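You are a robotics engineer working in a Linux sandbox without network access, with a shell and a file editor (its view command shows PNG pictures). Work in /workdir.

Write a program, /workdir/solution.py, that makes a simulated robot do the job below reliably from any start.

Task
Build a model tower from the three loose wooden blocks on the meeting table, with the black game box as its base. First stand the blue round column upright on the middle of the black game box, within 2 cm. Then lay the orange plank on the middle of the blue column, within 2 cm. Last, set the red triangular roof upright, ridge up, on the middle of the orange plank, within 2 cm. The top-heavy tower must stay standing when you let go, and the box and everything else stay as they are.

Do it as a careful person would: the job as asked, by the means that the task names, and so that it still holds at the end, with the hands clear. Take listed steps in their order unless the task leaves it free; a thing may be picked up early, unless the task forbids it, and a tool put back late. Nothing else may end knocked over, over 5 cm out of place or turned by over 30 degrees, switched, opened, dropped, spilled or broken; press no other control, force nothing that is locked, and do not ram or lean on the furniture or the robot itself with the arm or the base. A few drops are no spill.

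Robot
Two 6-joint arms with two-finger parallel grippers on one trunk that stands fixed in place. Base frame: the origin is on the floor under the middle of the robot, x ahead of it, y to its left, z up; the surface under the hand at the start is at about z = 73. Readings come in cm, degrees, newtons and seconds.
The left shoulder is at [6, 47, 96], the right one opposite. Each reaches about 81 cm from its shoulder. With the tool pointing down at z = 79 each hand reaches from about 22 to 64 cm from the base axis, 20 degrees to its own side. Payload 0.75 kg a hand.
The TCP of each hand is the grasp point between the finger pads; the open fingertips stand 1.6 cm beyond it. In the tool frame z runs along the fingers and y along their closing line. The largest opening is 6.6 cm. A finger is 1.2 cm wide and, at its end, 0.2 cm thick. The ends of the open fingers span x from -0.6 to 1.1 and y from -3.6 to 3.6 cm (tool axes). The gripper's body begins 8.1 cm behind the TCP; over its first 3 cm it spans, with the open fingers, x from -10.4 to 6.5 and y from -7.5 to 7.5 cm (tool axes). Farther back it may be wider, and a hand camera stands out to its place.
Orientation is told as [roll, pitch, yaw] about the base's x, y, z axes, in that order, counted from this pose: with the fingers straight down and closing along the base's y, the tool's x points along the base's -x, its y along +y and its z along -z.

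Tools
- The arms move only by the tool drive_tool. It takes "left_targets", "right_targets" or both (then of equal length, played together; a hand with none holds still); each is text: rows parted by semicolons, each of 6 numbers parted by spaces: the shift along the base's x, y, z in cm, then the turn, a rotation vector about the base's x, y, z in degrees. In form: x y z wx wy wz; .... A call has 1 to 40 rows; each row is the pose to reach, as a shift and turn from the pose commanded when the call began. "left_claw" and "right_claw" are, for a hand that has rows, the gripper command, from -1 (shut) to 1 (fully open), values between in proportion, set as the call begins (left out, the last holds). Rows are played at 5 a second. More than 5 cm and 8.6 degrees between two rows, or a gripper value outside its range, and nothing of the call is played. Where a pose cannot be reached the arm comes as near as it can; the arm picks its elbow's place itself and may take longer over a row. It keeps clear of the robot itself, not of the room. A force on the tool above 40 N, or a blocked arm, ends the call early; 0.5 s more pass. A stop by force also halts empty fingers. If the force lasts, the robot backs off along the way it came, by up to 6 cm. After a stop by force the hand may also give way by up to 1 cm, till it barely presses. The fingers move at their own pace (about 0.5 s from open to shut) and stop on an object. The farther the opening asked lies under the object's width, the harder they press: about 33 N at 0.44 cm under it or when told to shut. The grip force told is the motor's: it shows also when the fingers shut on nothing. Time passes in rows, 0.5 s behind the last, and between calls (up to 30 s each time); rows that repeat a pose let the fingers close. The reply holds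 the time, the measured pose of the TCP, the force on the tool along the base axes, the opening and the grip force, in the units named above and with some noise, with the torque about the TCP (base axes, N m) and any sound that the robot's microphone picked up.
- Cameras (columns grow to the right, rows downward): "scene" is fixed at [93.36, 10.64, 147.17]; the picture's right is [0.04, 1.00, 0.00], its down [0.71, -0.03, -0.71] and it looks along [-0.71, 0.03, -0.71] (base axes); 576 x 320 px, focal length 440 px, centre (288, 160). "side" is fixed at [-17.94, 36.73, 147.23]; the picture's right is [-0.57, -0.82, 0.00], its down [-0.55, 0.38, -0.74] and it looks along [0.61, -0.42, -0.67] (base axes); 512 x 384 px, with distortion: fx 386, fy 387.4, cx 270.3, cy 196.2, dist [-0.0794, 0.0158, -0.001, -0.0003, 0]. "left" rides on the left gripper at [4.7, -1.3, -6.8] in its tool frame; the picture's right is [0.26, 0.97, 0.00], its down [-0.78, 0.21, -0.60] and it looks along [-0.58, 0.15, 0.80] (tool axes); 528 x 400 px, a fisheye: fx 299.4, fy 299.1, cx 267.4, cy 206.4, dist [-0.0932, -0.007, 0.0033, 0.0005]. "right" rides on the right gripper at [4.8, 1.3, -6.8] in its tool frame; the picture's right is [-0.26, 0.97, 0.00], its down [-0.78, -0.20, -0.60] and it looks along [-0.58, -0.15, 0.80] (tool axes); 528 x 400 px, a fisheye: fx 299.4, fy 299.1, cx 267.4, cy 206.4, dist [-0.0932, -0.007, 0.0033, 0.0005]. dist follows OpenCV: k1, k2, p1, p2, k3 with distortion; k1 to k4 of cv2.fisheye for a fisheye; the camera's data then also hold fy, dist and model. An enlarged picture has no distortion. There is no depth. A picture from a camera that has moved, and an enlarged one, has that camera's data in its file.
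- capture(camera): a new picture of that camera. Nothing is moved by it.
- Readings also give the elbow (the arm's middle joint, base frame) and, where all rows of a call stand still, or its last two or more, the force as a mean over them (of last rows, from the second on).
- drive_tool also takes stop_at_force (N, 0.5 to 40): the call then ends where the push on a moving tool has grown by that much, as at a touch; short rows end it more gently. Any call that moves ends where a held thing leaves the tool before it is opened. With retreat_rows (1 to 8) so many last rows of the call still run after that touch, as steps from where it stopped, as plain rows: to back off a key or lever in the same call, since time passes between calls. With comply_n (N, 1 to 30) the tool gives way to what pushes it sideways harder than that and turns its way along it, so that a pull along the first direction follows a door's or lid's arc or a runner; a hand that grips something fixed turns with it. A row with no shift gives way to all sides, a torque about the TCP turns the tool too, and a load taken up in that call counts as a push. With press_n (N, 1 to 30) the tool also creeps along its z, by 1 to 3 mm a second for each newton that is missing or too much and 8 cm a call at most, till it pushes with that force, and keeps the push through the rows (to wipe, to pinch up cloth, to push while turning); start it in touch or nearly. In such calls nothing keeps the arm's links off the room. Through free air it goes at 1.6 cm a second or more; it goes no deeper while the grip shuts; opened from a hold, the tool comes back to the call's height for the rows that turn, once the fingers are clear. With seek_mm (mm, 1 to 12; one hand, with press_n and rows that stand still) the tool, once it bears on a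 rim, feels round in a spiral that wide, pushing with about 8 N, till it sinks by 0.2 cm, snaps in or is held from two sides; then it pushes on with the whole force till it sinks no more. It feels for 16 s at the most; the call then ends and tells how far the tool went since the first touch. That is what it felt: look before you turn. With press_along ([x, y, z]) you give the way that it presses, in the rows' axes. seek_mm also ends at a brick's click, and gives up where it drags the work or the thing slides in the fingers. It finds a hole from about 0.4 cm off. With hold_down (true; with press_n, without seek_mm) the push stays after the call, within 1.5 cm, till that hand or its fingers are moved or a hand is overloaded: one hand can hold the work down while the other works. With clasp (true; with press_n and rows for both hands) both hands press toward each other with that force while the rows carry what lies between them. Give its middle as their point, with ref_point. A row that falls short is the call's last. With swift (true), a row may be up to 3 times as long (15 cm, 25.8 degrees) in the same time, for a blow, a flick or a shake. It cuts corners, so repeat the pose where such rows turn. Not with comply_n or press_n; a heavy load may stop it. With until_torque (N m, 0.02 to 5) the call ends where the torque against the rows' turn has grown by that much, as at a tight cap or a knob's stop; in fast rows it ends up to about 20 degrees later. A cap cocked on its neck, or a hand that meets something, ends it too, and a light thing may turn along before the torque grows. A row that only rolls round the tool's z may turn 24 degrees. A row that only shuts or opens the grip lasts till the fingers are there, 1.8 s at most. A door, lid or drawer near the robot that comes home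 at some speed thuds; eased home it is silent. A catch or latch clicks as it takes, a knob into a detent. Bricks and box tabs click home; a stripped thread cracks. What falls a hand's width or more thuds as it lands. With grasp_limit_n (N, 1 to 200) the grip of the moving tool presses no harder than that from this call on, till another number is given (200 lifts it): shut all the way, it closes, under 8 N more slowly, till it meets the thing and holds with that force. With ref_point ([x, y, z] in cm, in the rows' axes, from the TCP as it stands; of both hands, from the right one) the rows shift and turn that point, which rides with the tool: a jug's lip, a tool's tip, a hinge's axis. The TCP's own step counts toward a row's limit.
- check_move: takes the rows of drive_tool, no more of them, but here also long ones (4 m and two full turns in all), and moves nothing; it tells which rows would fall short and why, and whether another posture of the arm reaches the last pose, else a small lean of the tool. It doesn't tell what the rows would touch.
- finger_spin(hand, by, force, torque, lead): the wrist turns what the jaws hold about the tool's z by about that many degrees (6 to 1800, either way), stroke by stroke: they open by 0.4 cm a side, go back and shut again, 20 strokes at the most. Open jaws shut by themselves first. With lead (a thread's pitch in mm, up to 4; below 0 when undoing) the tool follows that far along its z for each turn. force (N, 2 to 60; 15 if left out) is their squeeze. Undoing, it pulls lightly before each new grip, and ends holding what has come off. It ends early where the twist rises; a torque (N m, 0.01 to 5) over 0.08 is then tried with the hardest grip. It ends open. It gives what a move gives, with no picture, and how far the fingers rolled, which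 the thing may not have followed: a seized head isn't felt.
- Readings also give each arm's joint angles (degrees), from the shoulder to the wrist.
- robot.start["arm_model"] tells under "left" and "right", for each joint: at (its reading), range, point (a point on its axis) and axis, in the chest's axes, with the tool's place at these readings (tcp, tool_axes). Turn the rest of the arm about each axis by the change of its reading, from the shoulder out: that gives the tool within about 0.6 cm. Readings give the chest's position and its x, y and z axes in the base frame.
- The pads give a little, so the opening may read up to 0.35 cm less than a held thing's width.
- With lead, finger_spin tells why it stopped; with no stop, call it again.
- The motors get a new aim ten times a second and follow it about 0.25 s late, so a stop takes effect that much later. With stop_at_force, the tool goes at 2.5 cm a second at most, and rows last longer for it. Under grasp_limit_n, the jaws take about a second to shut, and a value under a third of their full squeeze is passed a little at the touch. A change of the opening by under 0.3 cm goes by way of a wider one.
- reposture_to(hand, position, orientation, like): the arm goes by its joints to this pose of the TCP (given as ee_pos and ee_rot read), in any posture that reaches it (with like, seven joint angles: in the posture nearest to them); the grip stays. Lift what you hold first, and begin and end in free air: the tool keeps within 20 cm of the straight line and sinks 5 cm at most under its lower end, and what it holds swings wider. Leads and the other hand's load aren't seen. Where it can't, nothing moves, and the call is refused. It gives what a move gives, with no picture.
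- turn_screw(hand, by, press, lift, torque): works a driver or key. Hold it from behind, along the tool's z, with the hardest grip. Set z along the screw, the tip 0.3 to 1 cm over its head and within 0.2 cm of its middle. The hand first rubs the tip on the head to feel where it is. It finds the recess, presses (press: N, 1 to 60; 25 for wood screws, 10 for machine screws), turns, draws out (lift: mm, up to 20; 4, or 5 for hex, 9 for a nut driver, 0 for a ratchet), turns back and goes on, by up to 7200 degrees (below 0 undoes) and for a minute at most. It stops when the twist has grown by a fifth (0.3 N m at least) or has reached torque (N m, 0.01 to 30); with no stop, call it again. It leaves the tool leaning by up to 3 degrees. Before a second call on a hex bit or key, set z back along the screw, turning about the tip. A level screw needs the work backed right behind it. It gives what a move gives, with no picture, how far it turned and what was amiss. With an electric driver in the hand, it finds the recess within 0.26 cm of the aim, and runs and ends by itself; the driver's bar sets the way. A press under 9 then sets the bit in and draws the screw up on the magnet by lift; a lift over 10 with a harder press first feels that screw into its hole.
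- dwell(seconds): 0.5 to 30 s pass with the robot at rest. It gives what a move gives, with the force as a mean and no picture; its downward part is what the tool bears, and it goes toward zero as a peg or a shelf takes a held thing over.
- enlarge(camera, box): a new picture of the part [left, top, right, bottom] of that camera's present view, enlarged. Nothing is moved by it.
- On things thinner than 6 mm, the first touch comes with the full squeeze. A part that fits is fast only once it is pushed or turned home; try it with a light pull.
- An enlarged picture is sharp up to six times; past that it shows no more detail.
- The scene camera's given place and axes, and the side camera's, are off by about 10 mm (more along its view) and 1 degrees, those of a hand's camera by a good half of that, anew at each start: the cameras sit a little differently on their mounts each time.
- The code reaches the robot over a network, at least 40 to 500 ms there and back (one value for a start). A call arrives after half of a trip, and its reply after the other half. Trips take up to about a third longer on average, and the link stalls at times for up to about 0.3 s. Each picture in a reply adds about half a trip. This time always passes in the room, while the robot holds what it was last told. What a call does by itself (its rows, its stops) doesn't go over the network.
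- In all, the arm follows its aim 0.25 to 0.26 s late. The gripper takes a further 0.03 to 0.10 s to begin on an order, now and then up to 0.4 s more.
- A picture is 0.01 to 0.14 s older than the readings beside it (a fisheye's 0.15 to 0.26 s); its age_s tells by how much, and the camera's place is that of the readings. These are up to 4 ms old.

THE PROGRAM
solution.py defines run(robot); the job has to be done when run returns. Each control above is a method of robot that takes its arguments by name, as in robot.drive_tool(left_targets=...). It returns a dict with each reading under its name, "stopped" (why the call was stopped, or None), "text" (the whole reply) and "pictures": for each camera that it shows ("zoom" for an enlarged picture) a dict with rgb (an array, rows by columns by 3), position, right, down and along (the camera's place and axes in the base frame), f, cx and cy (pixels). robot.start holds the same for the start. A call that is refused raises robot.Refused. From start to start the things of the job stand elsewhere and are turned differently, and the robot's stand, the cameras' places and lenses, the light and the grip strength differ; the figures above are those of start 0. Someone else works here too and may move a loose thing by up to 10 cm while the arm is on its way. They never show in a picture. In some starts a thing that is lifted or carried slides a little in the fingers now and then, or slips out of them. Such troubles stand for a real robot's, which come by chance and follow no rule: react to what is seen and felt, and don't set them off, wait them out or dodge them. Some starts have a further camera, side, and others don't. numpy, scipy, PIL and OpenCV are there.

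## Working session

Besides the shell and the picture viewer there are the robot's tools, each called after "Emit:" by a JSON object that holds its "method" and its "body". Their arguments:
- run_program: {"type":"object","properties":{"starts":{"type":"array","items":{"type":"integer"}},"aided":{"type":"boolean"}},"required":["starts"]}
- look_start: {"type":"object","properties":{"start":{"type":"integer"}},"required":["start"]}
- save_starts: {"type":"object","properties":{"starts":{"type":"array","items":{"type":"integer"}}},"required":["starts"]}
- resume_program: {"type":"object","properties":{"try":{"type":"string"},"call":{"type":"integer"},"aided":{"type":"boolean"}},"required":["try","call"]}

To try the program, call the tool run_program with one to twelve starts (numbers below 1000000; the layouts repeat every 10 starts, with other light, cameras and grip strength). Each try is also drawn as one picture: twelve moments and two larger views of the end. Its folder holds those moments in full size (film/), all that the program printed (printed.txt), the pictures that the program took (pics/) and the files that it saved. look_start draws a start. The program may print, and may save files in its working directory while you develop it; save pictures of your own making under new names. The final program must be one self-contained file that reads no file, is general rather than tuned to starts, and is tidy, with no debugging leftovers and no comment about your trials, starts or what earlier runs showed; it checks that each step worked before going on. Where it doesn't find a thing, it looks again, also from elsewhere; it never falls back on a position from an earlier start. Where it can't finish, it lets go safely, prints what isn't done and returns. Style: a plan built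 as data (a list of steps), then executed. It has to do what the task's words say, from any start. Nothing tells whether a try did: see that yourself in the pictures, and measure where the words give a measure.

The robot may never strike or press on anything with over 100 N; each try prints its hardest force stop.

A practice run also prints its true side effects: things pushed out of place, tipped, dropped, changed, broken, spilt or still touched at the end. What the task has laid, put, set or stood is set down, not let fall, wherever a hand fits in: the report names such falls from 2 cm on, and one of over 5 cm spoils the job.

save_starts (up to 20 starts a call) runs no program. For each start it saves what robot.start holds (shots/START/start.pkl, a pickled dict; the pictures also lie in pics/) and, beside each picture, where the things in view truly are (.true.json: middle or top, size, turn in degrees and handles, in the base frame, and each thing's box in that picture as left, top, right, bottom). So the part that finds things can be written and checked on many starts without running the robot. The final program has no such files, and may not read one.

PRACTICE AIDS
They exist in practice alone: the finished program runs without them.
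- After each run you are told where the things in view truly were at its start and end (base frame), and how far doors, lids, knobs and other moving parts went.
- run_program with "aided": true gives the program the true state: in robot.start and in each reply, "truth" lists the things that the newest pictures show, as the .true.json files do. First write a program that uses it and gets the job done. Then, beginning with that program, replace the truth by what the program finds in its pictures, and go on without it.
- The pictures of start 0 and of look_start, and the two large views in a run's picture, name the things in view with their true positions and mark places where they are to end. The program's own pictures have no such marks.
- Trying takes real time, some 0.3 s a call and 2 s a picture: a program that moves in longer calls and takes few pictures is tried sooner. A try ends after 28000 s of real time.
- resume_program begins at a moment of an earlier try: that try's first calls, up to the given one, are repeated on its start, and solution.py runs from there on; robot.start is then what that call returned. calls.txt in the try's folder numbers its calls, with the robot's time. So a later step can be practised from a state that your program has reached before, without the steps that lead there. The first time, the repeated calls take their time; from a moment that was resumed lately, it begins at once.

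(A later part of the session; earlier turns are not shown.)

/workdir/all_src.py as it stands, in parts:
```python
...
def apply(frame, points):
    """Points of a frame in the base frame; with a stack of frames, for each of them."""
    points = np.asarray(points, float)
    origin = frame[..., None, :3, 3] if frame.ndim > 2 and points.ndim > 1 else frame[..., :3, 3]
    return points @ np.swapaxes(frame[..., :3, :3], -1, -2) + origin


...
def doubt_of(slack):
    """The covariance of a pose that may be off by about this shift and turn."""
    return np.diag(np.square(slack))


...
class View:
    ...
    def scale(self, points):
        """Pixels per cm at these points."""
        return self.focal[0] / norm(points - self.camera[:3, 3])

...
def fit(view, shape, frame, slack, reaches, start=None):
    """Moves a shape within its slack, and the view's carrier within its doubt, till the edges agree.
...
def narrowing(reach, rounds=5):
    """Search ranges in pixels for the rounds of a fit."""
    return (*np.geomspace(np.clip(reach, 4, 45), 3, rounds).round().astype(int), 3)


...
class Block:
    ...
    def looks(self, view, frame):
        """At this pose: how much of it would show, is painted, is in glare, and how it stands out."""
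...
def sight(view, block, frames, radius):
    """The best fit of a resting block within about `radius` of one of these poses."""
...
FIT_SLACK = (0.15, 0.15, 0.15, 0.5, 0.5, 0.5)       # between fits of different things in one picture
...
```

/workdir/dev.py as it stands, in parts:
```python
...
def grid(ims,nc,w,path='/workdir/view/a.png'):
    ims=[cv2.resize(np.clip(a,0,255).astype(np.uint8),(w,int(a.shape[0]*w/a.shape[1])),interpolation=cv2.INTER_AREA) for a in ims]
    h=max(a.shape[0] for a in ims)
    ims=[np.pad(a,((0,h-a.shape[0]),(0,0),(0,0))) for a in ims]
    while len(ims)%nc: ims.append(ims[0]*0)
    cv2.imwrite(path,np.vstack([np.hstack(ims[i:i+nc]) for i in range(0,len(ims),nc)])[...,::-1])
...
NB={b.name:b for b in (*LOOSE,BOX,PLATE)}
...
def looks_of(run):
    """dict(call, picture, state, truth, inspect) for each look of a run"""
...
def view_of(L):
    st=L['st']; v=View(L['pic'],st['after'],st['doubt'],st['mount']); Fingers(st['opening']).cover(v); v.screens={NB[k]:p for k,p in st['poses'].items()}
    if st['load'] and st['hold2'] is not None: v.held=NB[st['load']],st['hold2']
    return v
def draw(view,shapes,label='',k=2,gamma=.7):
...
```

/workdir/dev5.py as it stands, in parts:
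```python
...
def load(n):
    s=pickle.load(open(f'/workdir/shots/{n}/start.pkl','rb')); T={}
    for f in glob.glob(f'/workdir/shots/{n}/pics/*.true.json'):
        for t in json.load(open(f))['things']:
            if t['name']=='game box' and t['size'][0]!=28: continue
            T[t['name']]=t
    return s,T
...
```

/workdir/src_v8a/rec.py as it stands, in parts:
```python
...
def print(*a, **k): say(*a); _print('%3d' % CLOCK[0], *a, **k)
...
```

```bash
cd /workdir && head -40 runs/040_start2/dbg.txt | cut -c1-220; echo; head -24 runs/040_start22/dbg.txt | cut -c1-220; ls runs/040_start2/pics | head -40 | tr '\n' ' '; sed -n 200,280p src/p4_blocks.py; cat t_insp.py
```

```text
  0 survey {'me box': ([49.6, -11.7, 77.0], 133, 0), 'd roof': ([29.0, -15.8, 73.0], 46, 0), ' plank': ([54.7, 13.6, 73.0], 47, 0), 'column': ([52.3, 4.3, 73.0], 0, 0)} cpu 25
  0 LEG carry blue column left cost 7.7 along 0 skew 0 [52.3  4.3 75.7] yaw -100 lean 45 d 56.7 q [-51.  58.  96.  16.] 
  0   route r worst 0.0 top 105
  1   route l worst 0.7 top 100
  4    look l lid 72/281 78/280 286/308. roll 0.3 off [0.5 0.4 0.7] [-4.3 -1.4  2.3] sd 0.46 
  4      inspect blue column True credit 0.68 shown 1.00 pinch [ 1.17  7.25 10.24] 
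 13      eased, miss [-0.01 -0.04  0.11  0.11 -0.29  0.  ]
 15    look l lid 209/231 209/231 211/233. roll -0.0 off [0.5 0.3 0.8] [-4.4 -1.2  2. ] sd 0.42 
 15      inspect blue column False credit 0.45 shown 1.00 pinch [0.12 0.05 5.65] 
 16 Trouble: the blue column is not where it was seen.
 16   route l worst 0.6 top 101
 23 survey {'me box': ([49.6, -11.7, 77.0], 133, 0), 'd roof': ([29.0, -15.8, 73.0], 46, 0), ' plank': ([54.7, 13.6, 73.0], 47, 0), 'column': ([52.3, 4.3, 73.0], 0, 0)} cpu 36
 23 LEG carry blue column left cost 7.5 along 0 skew 0 [52.3  4.3 75.7] yaw -100 lean 45 d 56.7 q [-51.  58.  96.  16.] 
 23   route l worst 0.6 top 103
 26    look l lid 262/282 262/282 269/279. roll 0.5 off [0.8 0.  0.7] [-4.2 -0.9  1.5] sd 0.50 
 26      inspect blue column True credit 0.69 shown 1.00 pinch [1.11 7.19 9.29] 
 35      eased, miss [-0.02  0.03  0.02  0.21 -0.33  0.08]
 37    look l lid 212/233 212/233 218/233. roll 0.2 off [0.7 0.2 0.8] [-4.2 -0.8  1.5] sd 0.42 
 37      inspect blue column True credit 0.47 shown 1.00 pinch [0.21 0.11 5.86] 
 43      eased, miss [ 0.25  0.01  0.38 -0.09 -0.72  0.07]
 47    look l lid 26/86 25/86 39/85...................... roll 0.5 off [0.7 0.3 0.9] [-4.1 -0.6  1.4] sd 0.50 
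 47      inspect blue column False credit 0.03 shown 1.00 pinch [0.61 0.17 2.32] 
 48 Trouble: the blue column is not where it was seen.
 48   route l worst 0.9 top 101
 55 survey {'me box': ([49.6, -11.7, 77.0], 133, 0), 'd roof': ([29.0, -15.8, 73.0], 46, 0), ' plank': ([54.7, 13.6, 73.0], 47, 0), 'column': ([52.5, 4.1, 73.0], 0, 0)} cpu 56
 55 LEG carry blue column left cost 8.0 along 0 skew 0 [52.5  4.1 75.7] yaw -100 lean 45 d 56.9 q [-51.  58.  96.  15.] 
 55   route l worst 0.7 top 103
 58    look l lid 267/284 267/284 272/286. roll 0.7 off [0.8 0.1 0.7] [-4.3 -0.8  1.5] sd 0.48 
 58      inspect blue column True credit 0.64 shown 1.00 pinch [0.92 7.31 9.43] 
 67      eased, miss [ 0.09  0.01  0.05  0.24 -0.49  0.23]
 69    look l lid 210/234 210/234 217/234. roll 0.4 off [0.8 0.2 0.8] [-4.2 -0.8  1.5] sd 0.41 
 69      inspect blue column True credit 0.50 shown 1.00 pinch [0.07 0.06 5.86] 
 73      eased, miss [ 0.07  0.06 -0.02  0.21 -0.34  0.27]
 77    look l lid 36/84 35/84 48/105...................... roll 0.6 off [0.8 0.3 0.9] [-4.1 -0.7  1.4] sd 0.47 
 77      inspect blue column False credit 0.03 shown 1.00 pinch [ 0.88 -0.07  2.67] 
 78 Trouble: the blue column is not where it was seen.
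 78   route l worst 0.5 top 101
 85 survey {'me box': ([49.6, -11.7, 77.0], 133, 0), 'd roof': ([29.0, -15.8, 73.0], 46, 0), ' plank': ([54.7, 13.6, 73.0], 47, 0), 'column': ([52.5, 4.1, 73.0], 0, 0)} cpu 67
 85 LEG carry blue column left cost 8.2 along 0 skew 0 [52.5  4.1 75.3] yaw -100 lean 37 d 57.6 q [-41.  59.  87.  14.] RELAY [36.  6.]
 85   route l worst 0.6 top 103

  0 survey {'me box': ([49.5, -11.3, 77.0], 133, 0), 'd roof': ([28.8, -15.0, 73.0], 44, 0), ' plank': ([55.0, 13.9, 73.0], 45, 0), 'column': ([52.4, 4.8, 73.0], 0, 0)} cpu 25
  0 LEG carry blue column left cost 6.5 along 0 skew 0 [52.4  4.8 75.7] yaw -100 lean 45 d 56.5 q [-52.  58.  97.  16.] 
  0   route r worst 0.0 top 101
  1   route l worst 0.7 top 96
  4    look l lid 247/282 248/283 265/283. roll 0.7 off [0.7 0.  0.4] [-4.2 -0.4  1.1] sd 0.59 
  4      inspect blue column True credit 0.85 shown 1.00 pinch [1.69 7.64 9.43] 
 13      eased, miss [ 0.01  0.04  0.12 -0.23  0.15 -0.13]
 15    look l lid 208/231 208/231 217/232. roll 0.4 off [0.7 0.5 0.7] [-4.1 -0.4  1. ] sd 0.47 
 15      inspect blue column True credit 0.83 shown 1.00 pinch [0.21 0.28 5.82] 
 19      eased, miss [ 0.04  0.06  0.03 -0.11 -0.24  0.33]
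 23    look l lid 55/112 56/112 73/173...................... roll 0.7 off [0.7 0.6 0.9] [-3.8 -0.2  0.9] sd 0.50 
 23      inspect blue column False credit 0.03 shown 1.00 pinch [-0.05 -0.07  2.65] 
 24 Trouble: the blue column is not where it was seen.
 24   route l worst 0.8 top 101
 31 survey {'me box': ([49.5, -11.3, 77.0], 133, 0), 'd roof': ([28.8, -15.0, 73.0], 44, 0), ' plank': ([55.0, 13.9, 73.0], 45, 0), 'column': ([52.5, 4.4, 73.0], 0, 0)} cpu 37
 31 LEG carry blue column left cost 7.5 along 0 skew 0 [52.5  4.4 75.7] yaw -100 lean 45 d 56.7 q [-51.  58.  96.  15.] 
 31   route l worst 0.6 top 103
 34    look l lid 252/275 252/275 262/279. roll 0.7 off [0.8 0.3 0.6] [-4.  -0.3  1. ] sd 0.51 
 34      inspect blue column True credit 0.82 shown 1.00 pinch [1.31 7.25 9.07] 
 43      eased, miss [ 0.09 -0.02  0.05  0.24 -0.07  0.12]
 45    look l lid 211/233 211/233 219/232. roll 0.4 off [0.8 0.6 0.8] [-3.8 -0.3  0.9] sd 0.42 
 45      inspect blue column True credit 0.92 shown 1.00 pinch [0.07 0.13 5.82] 
 52      eased, miss [ 0.1   0.01  0.28 -0.22 -0.35  0.01]
 56    look l lid 33/89 32/89 54/116...................... roll 0.7 off [0.8 0.7 0.9] [-3.7 -0.2  0.8] sd 0.49 
000_left.json 000_left.png 000_right.json 000_right.png 000_scene.json 000_scene.png 000_side.json 000_side.png 006_left.json 006_left.png 019_left.json 019_left.png 023_scene.json 023_scene.png 024_side.json 024_side.png 026_left.json 026_left.png 028_right.json 028_right.png 032_left.json 032_left.png 045_left.json 045_left.png 054_left.json 054_left.png 055_scene.json 055_scene.png 056_side.json 056_side.png 060_scene.json 060_scene.png 061_side.json 061_side.png 063_left.json 063_left.png 065_right.json 065_right.png 069_left.json 069_left.png 

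def sight(view, block, frames, radius):
    """The best fit of a resting block within about `radius` of one of these poses."""
    sightings = []
    starts = block.search(view, frames, radius, 3 + len(frames) // 20)
    for frame in starts + frames * (len(frames) == 1):
        shift, turn = min(radius, 1.5), 1e-3 if block.stands_round(frame) else 20
        scale = view.scale(apply(frame, block.middle))
        result = fit(view, block, frame, (shift, shift, 1e-3, 1e-3, 1e-3, turn), narrowing(0.7 * scale))
        shown, paint, glare, glow = block.looks(result.view, result.pose)
        colour = min(1, paint / 0.8) * np.clip((glow - 0.6) / 0.35, 0, 1)
        colour = max(colour, nearness(scale) * min(1, paint / (0.4 - 0.3 * glare)))
        credit = result.support * colour * min(1, np.sqrt(shown / 0.8)) * (1 if frame[2, 2] > 0.9 else 0.93)
        sightings.append(Sighting(result.view, result.pose, shown, credit))
    return max(sightings, key=lambda sighting: sighting.credit)


def colour_peaks(view, block, middle, half, level, count, cell=0.5):
    """Points over a level where a patch of the block's size and colour stands out all round."""
    height = level + block.middle[2]
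    image, shown = top_view(view, middle, half, cell, height, block)
    value = np.float32(block.paint(image) * np.log(1 + np.ptp(image, axis=-1) / 30))
    weight = cv2.GaussianBlur(np.float32(shown), (0, 0), 0.7 / cell)
    core = cv2.GaussianBlur(value * shown, (0, 0), 0.7 / cell) / (weight + 1e-3)
    angles = np.arange(12) * np.pi / 6
    ring = [np.roll(np.where(weight > 0.3, core, np.nan), np.round(shift).astype(int), (0, 1))
            for shift in 5.5 / cell * np.column_stack([np.cos(angles), np.sin(angles)])]
    lift = np.sort(np.nan_to_num(core - np.array(ring), nan=0.1), axis=0)[1:6].mean(0) * (weight > 0.5)
    lift = cv2.GaussianBlur(np.float32(lift), (0, 0), 0.8 / cell)
    rows, columns = np.nonzero((lift == cv2.dilate(lift, np.ones((11, 11)))) & (lift > 0.04))
    spots = np.array(middle[:2]) - half + cell * (np.column_stack([columns, rows]) + 0.5)
    return [np.r_[spots[index], height] for index in np.argsort(-lift[rows, columns])[:count]]


class Clues:
    """What close looks and the hands have told of a block's whereabouts."""

    def __init__(self):
        self.last_place = None
        self.decoys = []                # places where it seemed to be, but wasn't

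    def trust(self, frame):
        """How much a sighting in this pose counts."""
        far = self.last_place is not None and norm((frame[:3, 3] - self.last_place)[:2]) > 20
        return 0.3 ** (far + sum(norm(frame[:3, 3] - decoy) < 3 for decoy in self.decoys))


def find_block(views, block, lid, tops, believed, clues):
    """The block's pose that the views agree on best, or None if none convinces.

    It is sought where it is believed to be, on the table, on the lid and on the `tops` of other blocks.
    """
    def merit(frame):
        checks = [sight(view, block, [frame], 1.05) for view in views]
        return sum(max(check.credit - 0.45, -0.15 * check.shown) for check in checks) * clues.trust(frame)

    rated = [] if believed is None else [(merit(believed) + 0.2, believed)]
    if rated and rated[0][0] > 0.8:
        return believed
    for view in views:
        peaks = colour_peaks(view, block, WORK_MIDDLE, 45, TABLE_Z, 8 if block is PLANK else 4)
        points = [point for point in peaks if BOX.gap(lid, point) > 0]
        points += [point for point in colour_peaks(view, block, lid[:3, 3], 20, LID_Z, 3)
                   if BOX.gap(lid, point - block.middle) < 1]
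        points += [top + block.middle for top in tops]
        eye = view.camera[:3, 3]
        sightings = [sight(view, block, block.restings(point, point[2] - block.middle[2], eye), 2.0)
                     for point in points]
        if believed is not None:
            sightings.append(sight(view, block, [believed], 3.5))
        sightings.sort(key=lambda sighting: -sighting.credit * clues.trust(sighting.pose))
        rated += [(merit(sighting.pose) + 0.01 * sighting.credit, sighting.pose)
                  for sighting in sightings[:2] if sighting.credit > 0.45]
    score, frame = max(rated, key=lambda pair: pair[0], default=(0, None))
    return frame if score > 0.12 else None


from dev import *
part=int(sys.argv[1]); runs=[d.split('/')[-2] for d in sorted(glob.glob('/workdir/runs/01[03]*/log.pkl'))][part::2]
NAMES={'blue column':'toy column','orange plank':'toy plank','red roof':'toy roof'}
cr=[]; al=[]
for run in runs:
    for L in looks_of(run):
        st=L['st']; v=view_of(L)
        if L['inspect']:
            name,p,car,old=L['inspect']; b=NB[name]; v.doubt=v.doubt+doubt_of(FIT_SLACK); bel=st['poses'][name]
            s=sight(v,b,[bel],.7)
            if s.credit<.7: s=max(s,sight(v,b,[moved(bel,[0,0,0,0,0,t]) for t in ([0] if b.stands_round(bel) else [0,-12,12,-24,24])],2.8),key=lambda e:e.credit)
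            d=norm((inverse(s.view.carrier)@s.pose-inverse(car)@p)[:3,3]); cr.append((old,s.credit))
            if s.credit<.6 or old<.6 or d>.3: print(run,L['call'],name,'old %.2f new %.2f shift %.2f'%(old,s.credit,d))
print('mean',np.mean(cr,0),len(cr))
```

```bash
cd /workdir && sed -n 20,80p dev.py; cat src/p2_lid.py
```

```text
BL={'toy column':COLUMN,'toy plank':PLANK,'toy roof':ROOF}
def true_block(t): return pose([*t['centre'][:2],t['foot_top_z'][0]],rot([0,0,t['yaw']]))
class FakeRobot:
    def __init__(s,st): s.start=st
NB={b.name:b for b in (*LOOSE,BOX,PLATE)}
def log_of(run): return pickle.load(open(glob.glob(f'/workdir/runs/{run}*/log.pkl')[0],'rb'))
def looks_of(run):
    """dict(call, picture, state, truth, inspect) for each look of a run"""
    out=[]; n=0; pics={}; tr=None
    for e in log_of(run):
        if e[0]=='call':
            n+=1
            if e[1]=='capture': pics.update(e[3]['pictures']); tr=e[3].get('truth')
        elif e[0]=='look': out.append(dict(call=n,pic=pics[e[1]['side']],st=e[1],truth=tr,inspect=None))
        elif e[0]=='inspect': out[-1]['inspect']=e[1:]
    return out
def view_of(L):
    st=L['st']; v=View(L['pic'],st['after'],st['doubt'],st['mount']); Fingers(st['opening']).cover(v); v.screens={NB[k]:p for k,p in st['poses'].items()}
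    if st['load'] and st['hold2'] is not None: v.held=NB[st['load']],st['hold2']
    return v
def draw(view,shapes,label='',k=2,gamma=.7):
    im=cv2.resize(255*(np.clip(view.rgb,0,255)/255)**gamma,None,fx=k,fy=k).astype(np.uint8)
    cs,_=cv2.findContours(np.uint8(view.fingers),cv2.RETR_LIST,cv2.CHAIN_APPROX_SIMPLE)
    cv2.drawContours(im,[c*k for c in cs],-1,(0,255,255),1)
    for shape,frame in shapes:
        e=shape.edges(view,frame,4); tol=np.maximum(1.5,.09*view.scale(e.points))
        for p,o,w,t in zip(view.pixels(e.points),e.offsets,e.weights,tol):
            cv2.circle(im,tuple(np.int32((p+.5)*k)),2,(0,255,0) if abs(o)<t and w>.15 else (255,255,0) if w>.15 else (255,0,255),-1)
    cv2.putText(im,label,(5,30),0,1,(255,255,0),2)
    return im

def surveys_of(run):
    """for each survey: call, views as they were after it, poses, truth"""
    out=[]; n=0; pics={}; tr={}
    for e in log_of(run):
        if e[0]=='start': pics.update(e[1]['pictures'])
        if e[0]=='call':
            n+=1
            if e[1]=='capture':
                pics.update(e[3]['pictures']); tr.update({t['name']:t for t in e[3].get('truth',[])})
        elif e[0]=='survey':
            P={NB[k]:p for k,p in e[1].items()}; views={k:View(pics[k],c[0]) for k,c in e[2].items()}
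            for side,(p,m,o) in zip(('left','right'),e[3]):
                views[side]=View(pics[side],p,mount=m); Fingers(o).cover(views[side])
            for v in views.values(): v.screens=P
            out.append(dict(call=n,views=views,poses=P,truth=dict(tr)))
    return out
# ---------------------------------------------------------------- the box's lid

class Lid:
    """The print on the lid, from the lid's middle: x along the title, y toward it."""

    BLACK, SKY, SUN, TITLE = (40, 40, 40), (225, 195, 150), (225, 180, 60), (130, 128, 122)
    HILLS = [(60, 115, 65), (205, 205, 200), (50, 85, 150)]
    STATIONS = [-12.55, -8.33, -4.05, 0.1, 4.35, 8.6, 12.75]
    RIDGES = [[3.87] * 7,
              [-0.5, -0.35, 0.2, -0.62, -1.75, -0.33, -0.97],
              [-3.47, -3.3, -2.05, -3.55, -2.95, -1.6, -2.25],
              [-3.47, -5.25, -3.42, -5.92, -5.33, -6.12, -5.45],
              [-8.42] * 7]
    SUN_MIDDLE, SUN_RADII = np.array([3.85, 1.15]), np.array([2.3, 1.25])
    TITLE_CORNERS = [(-10.7, 4.95), (10.95, 4.95), (10.95, 8.65), (-10.7, 8.65)]

    def __init__(self):
        ridges = [np.column_stack([self.STATIONS, ridge]) for ridge in self.RIDGES]
        bands = [self.BLACK, self.SKY, *self.HILLS, self.BLACK]
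        angles = np.linspace(0, 2 * np.pi, 25)
        sun = self.SUN_MIDDLE + self.SUN_RADII * np.column_stack([np.cos(angles), np.sin(angles)])
        self.patches = [(np.vstack([upper, lower[::-1]]), colour)
                        for upper, lower, colour in zip(ridges, ridges[1:], bands[1:])]
        self.patches += [(sun, self.SUN), (np.array(self.TITLE_CORNERS), self.TITLE)]
        borders = [(ridge, above, below) for ridge, above, below in zip(ridges, bands, bands[1:])]
        for upper, lower, colour in zip(ridges, ridges[1:], bands[1:]):
            borders += [([upper[0], lower[0]], colour, self.BLACK),
                        ([upper[-1], lower[-1]], self.BLACK, colour)]
        borders.append((sun, self.SUN, self.SKY))
        rows = []
        for line, left, right in borders:
            for start, end in zip(line, line[1:]):
                if norm(end - start) > 0.2:
                    points, tangents = along_line([*start, 0], [*end, 0], 0.4, trim=0.05)
                    rows += [(p, t, left, right) for p, t in zip(points, tangents)]
        self.points, self.tangents, self.left, self.right = (np.array(c, float) for c in zip(*rows))

    def template(self, cell):
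        """The lid seen from above, rows along y and columns along x."""
        fine = 8 / cell
        width, height = np.round(BOX_SIZE[:2] / cell).astype(int)
        image = np.full((height * 8, width * 8, 3), self.BLACK, np.float32)
        for corners, colour in self.patches:
            cv2.fillPoly(image, [np.int32((corners + BOX_SIZE[:2] / 2) * fine)], colour)
        return cv2.resize(image, (width, height), interpolation=cv2.INTER_AREA)

    def edges(self, view, frame, reach):
        """Where the print's borders are found, within `reach` pixels of where they should be."""
        scan = Scan(view, apply(frame, self.points), self.tangents @ frame[:3, :3].T, reach, BOX)
        left, right = self.left[scan.kept], self.right[scan.kept]
        wanted = unit(left - right)[:, None]
        contrast = scan.ahead(scan.colours) - scan.behind(scan.colours)
        likeness = np.sum(unit(contrast) * wanted, -1)
        for side, colour in ((scan.ahead, left), (scan.behind, right)):
            likeness -= 0.5 * np.maximum(0, norm(tint(side(scan.colours)) - tint(colour)[:, None]) - 0.3)
        return scan.best(np.sum(scan.slope * wanted, -1), np.clip((likeness - 0.7) / 0.2, 0, 1))


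def tint(colours):
    """Colours apart from their brightness; dark ones count as grey."""
    mean = colours.mean(-1, keepdims=True)
    return (colours - mean) / (mean + 40)


# ---------------------------------------------------------------- fitting shapes to pictures

@dataclass
class Edges:
    """Points of a shape, and how far along the normals they were found in a picture."""
    points: np.ndarray
    normals: np.ndarray
    offsets: np.ndarray
    weights: np.ndarray         # from 0 to 1: how surely each was found
    shares: np.ndarray          # from 0 to 1: how much each counts; little if foreshortened or in glare


class Scan:
    """Colour profiles across a shape's edges; they run to the left of each edge's direction."""

    def __init__(self, view, points, tangents, reach, shape=None, side=3):
        """Edges are sought within `reach` pixels, and the colours beside them `side` pixels off."""
        pixels = view.pixels(points)
        self.kept = view.shows(pixels, points) & view.sees(points, shape)
        self.points, pixels = points[self.kept], pixels[self.kept]
        way = (view.pixels(self.points + 0.05 * tangents[self.kept]) - pixels) / 0.05
        self.normals = unit(np.column_stack([way[:, 1], -way[:, 0]]))
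        self.reach, self.side = reach, side
        self.marks = np.arange(-reach - side, reach + side + 1.0)
        self.pixels = pixels[:, None] + self.marks[:, None] * self.normals[:, None]
        self.colours = view.sample(self.pixels)
        self.slope = gaussian_filter1d(self.colours, 0.8, axis=1, order=1, mode="nearest") * side / 3
        dazzle = np.clip((self.colours[:, reach:-reach].min((1, 2)) - 170) / 50, 0, 0.9)
        self.shares = np.minimum(1, 1.2 * norm(way) / view.scale(self.points)) * (1 - dazzle)
        shown = view.shows(self.pixels, self.points[:, None])
        self.usable = shown & self.ahead(shown) & self.behind(shown) & (abs(self.marks) <= reach)

    def ahead(self, values):
        return np.roll(values, -self.side, axis=1)

    def behind(self, values):
        return np.roll(values, self.side, axis=1)

    def best(self, strength, likeness):
        """Each profile's most fitting peak of strength."""
        before, after = np.roll(strength, 1, axis=1), np.roll(strength, -1, axis=1)
        peak = self.usable & (strength >= before) & (strength > after) & (strength > 1.5)
        quality = peak * likeness * strength ** 2 / (strength ** 2 + 5.0 ** 2)
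        chosen = np.argmax(quality * np.exp(-0.7 * (self.marks / self.reach) ** 2), axis=1)
        at = np.arange(len(chosen)), chosen
        bend = np.minimum(before[at] - 2 * strength[at] + after[at], -1e-6)
        offsets = self.marks[chosen] + np.clip(0.5 * (before[at] - after[at]) / bend, -0.5, 0.5)
        return Edges(self.points, self.normals, offsets, quality[at], self.shares)


@dataclass
class Fit:
    """A shape as fitted to a view."""
    view: View                  # at its corrected place
    pose: np.ndarray
    doubt: np.ndarray           # about that pose
    found: float                # how many of the shape's edge points were found
    sought: float               # how many are in view

    @property
    def support(self):
        return self.found / max(1, self.sought)


def fit(view, shape, frame, slack, reaches, start=None):
    """Moves a shape within its slack, and the view's carrier within its doubt, till the edges agree.

    The carrier sets out from `start`, if that is given.
    """
    priors = view.carrier, frame
    firmness = np.linalg.inv(block_diag(view.doubt, doubt_of(slack)))
    view = copy(view)
    view.carrier = view.carrier if start is None else start
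    for reach in reaches:
        edges = shape.edges(view, frame, reach)
        here = view.pixels(edges.points)
        pull = np.column_stack([np.sum((view.pixels(edges.points + 0.01 * axis) - here) * edges.normals, -1)
                                for axis in np.eye(3)]) / 0.01
        jacobian = np.hstack([-pull, -np.radians(np.cross(edges.points - view.carrier[:3, 3], pull)),
                              pull, np.radians(np.cross(edges.points - frame[:3, 3], pull))])
        drift = np.r_[step_between(priors[0], view.carrier), step_between(priors[1], frame)]
        step = np.zeros(12)
        for scale in np.geomspace(0.7 * reach, max(0.7, 0.12 * reach), 6):
            misses = (edges.offsets - jacobian @ step) / scale
            trust = edges.weights * np.maximum(edges.shares, 0.5) / (1 + misses ** 2) ** 1.5
            weighted = jacobian.T * trust / (3.0 ** 2 * max(1, scale))
            doubt = np.linalg.inv(weighted @ jacobian + firmness)
            step = doubt @ (weighted @ edges.offsets - firmness @ drift)
        view.carrier, frame = moved(view.carrier, step[:6]), moved(frame, step[6:])
    view.doubt = doubt[:6, :6]
    edges = shape.edges(view, frame, 4)
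    near = abs(edges.offsets) < np.maximum(1.5, 0.09 * view.scale(edges.points))
    return Fit(view, frame, doubt[6:, 6:], edges.shares @ (near & (edges.weights > 0.15)), edges.shares.sum())


def narrowing(reach, rounds=5):
    """Search ranges in pixels for the rounds of a fit."""
    return (*np.geomspace(np.clip(reach, 4, 45), 3, rounds).round().astype(int), 3)


LID = Lid()


def top_view(view, middle, half, cell, height, shape):
    """The picture laid onto a level square, rows along y and columns along x, and what it shows."""
    marks = np.arange(-half + cell / 2, half, cell)
    x, y = np.meshgrid(middle[0] + marks, middle[1] + marks)
    points = np.stack([x, y, np.full_like(x, height)], -1)
    pixels = view.pixels(points)
    return view.sample(pixels).astype(np.float32), view.shows(pixels, points) & view.sees(points, shape)


def lid_candidates(view, middle, half, cell=0.5):
    """The likeliest poses of the lid in a view, from matching its print at every turn."""
    def relief(colours, shown):
        layers = np.dstack([2 * tint(colours), np.log(colours.mean(-1) + 40)]).astype(np.float32)
        weight = np.float32(shown)[..., None]

        def around(values):
            return (cv2.GaussianBlur(values * weight, (0, 0), 2 / cell)
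                    / (cv2.GaussianBlur(weight, (0, 0), 2 / cell)[..., None] + 1e-3))

        layers = (layers - around(layers)) * weight
        return layers / np.sqrt(around(layers ** 2).sum(-1, keepdims=True) + 0.1 ** 2)

    image = relief(*top_view(view, middle, half, cell, LID_Z, BOX))
    template = LID.template(cell)
    template = relief(template, np.ones(template.shape[:2]))
    centre = (len(image) - 1) / 2
    peaks = []
    for yaw in range(0, 360, 5):
        turned = cv2.warpAffine(image, cv2.getRotationMatrix2D((centre, centre), yaw, 1), image.shape[:2])
        _, score, _, corner = cv2.minMaxLoc(cv2.matchTemplate(turned, template, cv2.TM_CCORR))
        offset = (np.add(corner, (np.array(template.shape[1::-1]) - 1) / 2) - centre) * cell
        peaks.append((score, pose([*middle[:2], LID_Z], rot([0, 0, yaw])) @ pose([*offset, 0])))
    return [frame for _, frame in sorted(peaks, key=lambda peak: -peak[0])[:6]]


def find_lid(view, believed):
    """The lid as fitted in a view, where it is believed to be or anywhere else; None if not there."""
    def poses():
        if believed is not None:
            yield believed
        yield from lid_candidates(view, WORK_MIDDLE, 55)

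    for frame in poses():
        lid = fit(view, LID, frame, (3, 3, 1e-3, 1e-3, 1e-3, 8), narrowing(16))
        if lid.found >= 100 and lid.support >= 0.5:
            return lid
    return None


def align(view, lid, start=None):
    """The view at the place that the lid's print tells; None if too little of that is made out."""
    loose, fits = copy(view), []
    for loose.doubt in (view.doubt, 16 * view.doubt):
        rough = fit(loose, LID, lid, FIRM, narrowing(max(8, 2.5 * loose.play(lid[:3, 3])), 7), start)
        fine = fit(view, LID, lid, FIRM, narrowing(4, 2), rough.view.carrier)
        fits.append(fine if fine.found > 0.75 * rough.found else rough)
    best = max(fits, key=lambda result: result.found)
    step = step_between(view.carrier, best.view.carrier)
    likely = start is not None or step @ np.linalg.solve(view.doubt + doubt_of([0.25] * 6), step) < 6 ** 2
    return best.view if likely and best.found >= 25 and best.support >= 0.55 else None
```

```bash
cd /workdir && python - <<'E'
import cv2,numpy as np,glob,pickle
ims=[]
for run,calls in (('040_start2',(26,37,47)),('040_start22',(4,15,23)),('040_start152',(4,15,26))):
    L=pickle.load(open(f'runs/{run}/log.pkl','rb')); C=[e for e in L if e[0]=='call']
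    for n in calls:
        while C[n-1][1]!='capture' or C[n-1][2]['camera']!='left': n+=1
        im=np.ascontiguousarray(C[n-1][3]['pictures']['left']['rgb'][...,::-1])
        ims.append(cv2.putText(im,f'{run[4:]} {n}',(8,28),0,0.8,(0,255,255),2))
cv2.imwrite('view/c2.png',np.vstack([np.hstack(ims[i:i+3]) for i in (0,3,6)]))
E
```

```text
(no output)
```

View /workdir/view/c2.png

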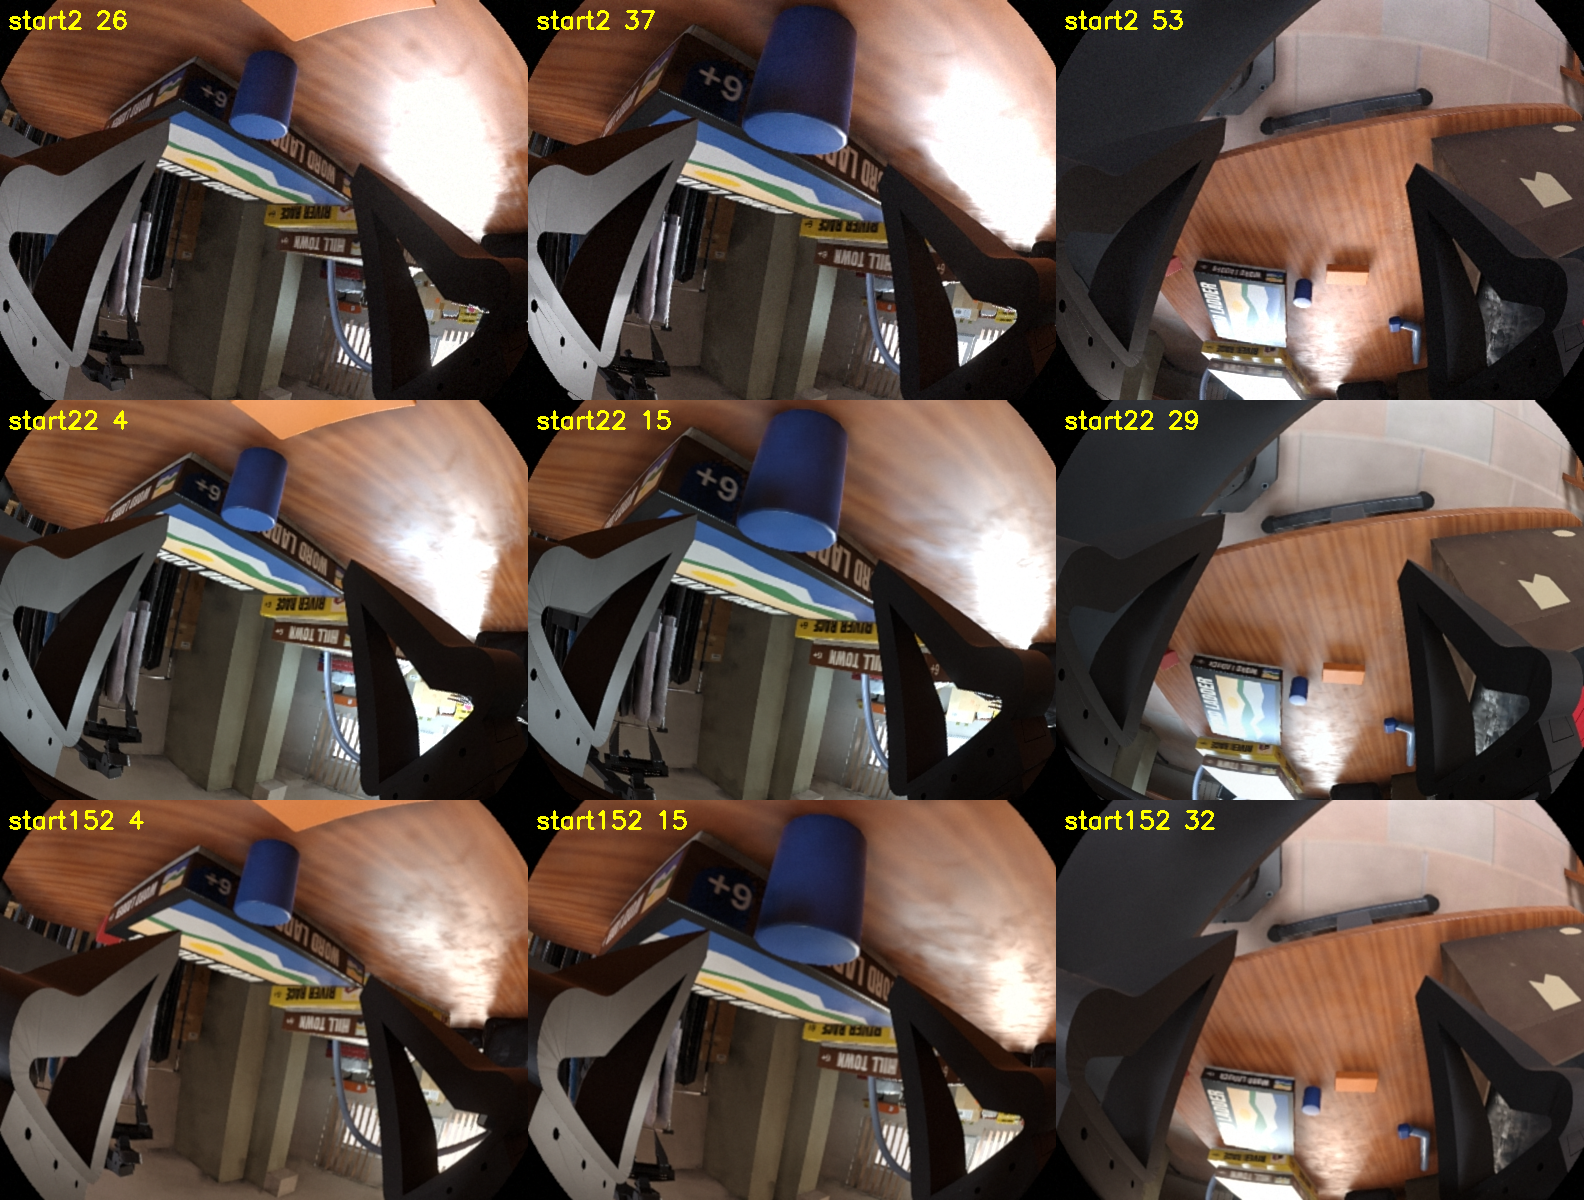

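```bash
cd /workdir && cat > t_fail.py <<'E'
from dev import *
ims=[]
for run in ('040_start2/','040_start22','040_start152'):
    k=0
    for L in looks_of(run.rstrip('/')+('/../040_start2' if run.endswith('/') else '')):
        if L['inspect'] and L['inspect'][3]<.48 and k<2:
            k+=1; st=L['st']; v=view_of(L); name,p,car,old=L['inspect']; b=NB[name]; bel=st['poses'][name]
            v.doubt=v.doubt+doubt_of(FIT_SLACK); s=sight(v,b,[bel],.7)
            f=fit(v,b,bel,(.7,.7,1e-3,1e-3,1e-3,1e-3),narrowing(.7*v.scale(apply(bel,b.middle))))
            print(run,L['call'],old,s.credit,'support',f.support,f.found,f.sought,'looks',np.array(b.looks(f.view,f.pose)),(f.pose-bel)[:3,3])
            ims.append(draw(f.view,[(b,f.pose)],f'{run[4:]} {L["call"]} {old:.2f}'))
grid(ims,3,640)
E
python t_fail.py
```

```text
040_start2/ 23 0.032784467390774015 0.03278446739077413 support 0.4852825801719074 34.84013513498336 71.79350044388886 looks [1.   0.03 0.   0.  ] [-0.02 -0.02  0.  ]
040_start2/ 56 0.10848368572863798 0.049369016628255796 support 0.5271785842214478 34.960068664787244 66.31541893230974 looks [1.   0.04 0.   0.  ] [-0.02 -0.07  0.  ]
040_start22 23 0.032784467390774015 0.03278446739077413 support 0.4852825801719074 34.84013513498336 71.79350044388886 looks [1.   0.03 0.   0.  ] [-0.02 -0.02  0.  ]
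040_start22 56 0.10848368572863798 0.049369016628255796 support 0.5271785842214478 34.960068664787244 66.31541893230974 looks [1.   0.04 0.   0.  ] [-0.02 -0.07  0.  ]
040_start152 26 0.006391610796798468 0.006213953556517495 support 0.38078081344032794 23.256955463098734 61.077015023351024 looks [1.   0.01 0.   0.  ] [-0.02 -0.01  0.  ]
040_start152 59 0.011460731087920471 0.0022596552663502645 support 0.33228045896499886 20.321282300514312 61.15701887439272 looks [1. 0. 0. 0.] [-0.03  0.02  0.  ]
```

View /workdir/view/a.png

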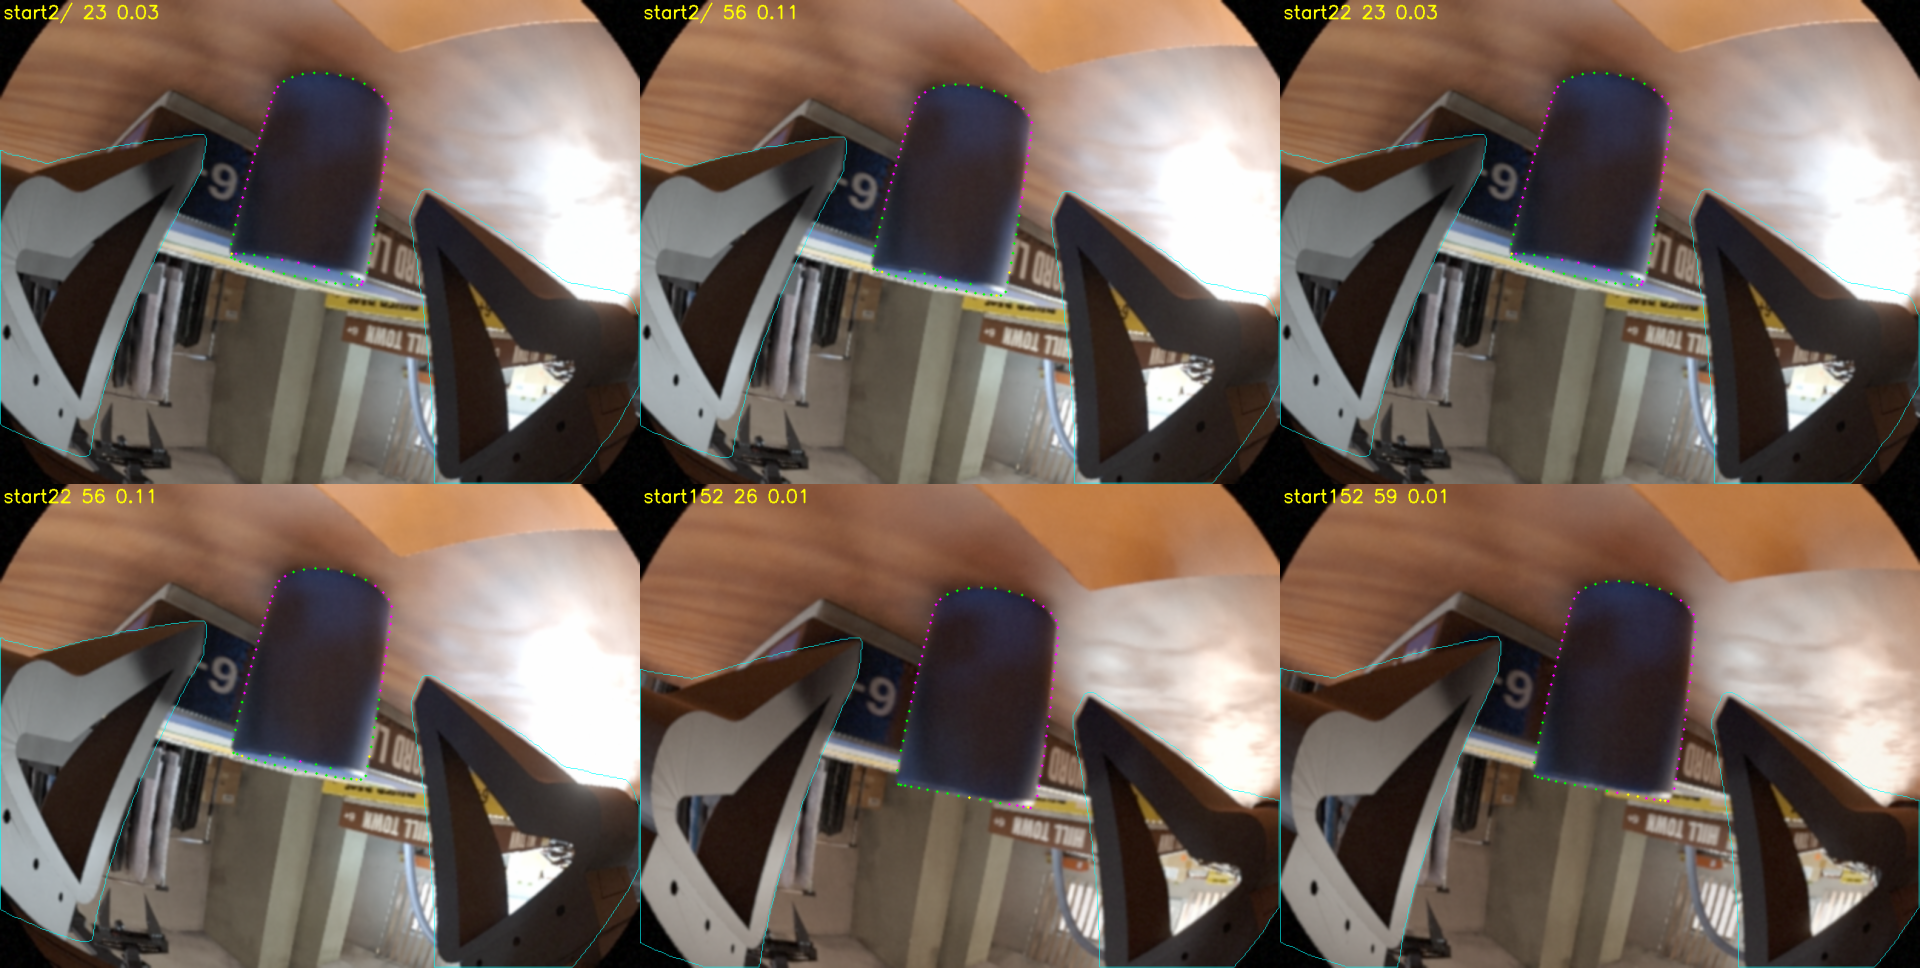

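```bash
cd /workdir; ls; wc -l src/*.py; md5sum final_v7_backup.txt solution.py; cat mk.sh; cat ed.py
```

```text
a.txt
all_src.py
all_src5.py
b.txt
cams.pkl
cand.pkl
dev.py
dev5.py
dev_lid.py
ed.py
final_v5_backup.txt
final_v6_backup.txt
final_v7_backup.txt
held.pkl
held.sh
lib_dev.py
mk.sh
mk_held.py
o2.txt
pics
rooms0.pkl
rooms106.pkl
rooms20.pkl
rooms30.pkl
rooms_new0.pkl
runs
shots
solution.py
src
src_v0
src_v1
src_v2
src_v3
src_v4
src_v5
src_v6
src_v7
src_v8a
start0
t_a.py
t_al.py
t_b.py
t_blk.py
t_blk2.py
t_blk3.py
t_calls.py
t_cmp.py
t_col.py
t_contact.py
t_err.py
t_fail.py
t_find.py
t_fing.py
t_held.py
t_held2.py
t_held_seq.py
t_held_show.py
t_insp.py
t_joint.py
t_lead.py
t_lead2.py
t_lead3.py
t_lean.py
t_lid.py
t_load.py
t_looks.py
t_map.py
t_mc.py
t_mc2.py
t_mc3.py
t_mc4.py
t_mc5.py
t_merit.py
t_merit2.py
t_near.py
t_park.py
t_plan.py
t_plan5.py
t_plate.py
t_room.py
t_route.py
t_show.py
t_skew.py
t_sl.py
t_start.py
t_start_noside.py
t_tab.py
t_tab2.py
t_tmp.py
t_touch.py
t_tumble.py
t_wall.py
t_wall2.py
t_wood.py
view
    31 src/base0.py
    34 src/exp1.py
    17 src/exp_grips.py
    17 src/exp_resume.py
    30 src/exp_slide.py
    40 src/exp_swing.py
    20 src/exp_swing2.py
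    13 src/force_slide.py
    31 src/mess.py
     5 src/noside.py
   250 src/p1_geom.py
   229 src/p2_lid.py
    48 src/p3_fingers.py
   277 src/p4_blocks.py
    64 src/p5_room.py
   265 src/p6_arm.py
   268 src/p7_plan.py
   423 src/p8_job.py
    80 src/rec.py
  2142 total
8a5b404696fcfd17da9edf4a1cbb1c9b  final_v7_backup.txt
d5ee7007da874944650423bacd682186  solution.py
#!/bin/bash
cd /workdir; if [ "$1" = final ]; then cat src/p[0-9]*.py > solution.py; else cat src/p[0-9]*.py src/rec.py > solution.py; fi; python -c "import solution" && wc -l solution.py
def sub(p,a,b,n=1):
    p='/workdir/src/'+p; s=open(p).read(); assert s.count(a)==n,(p,a,s.count(a)); open(p,'w').write(s.replace(a,b))
```

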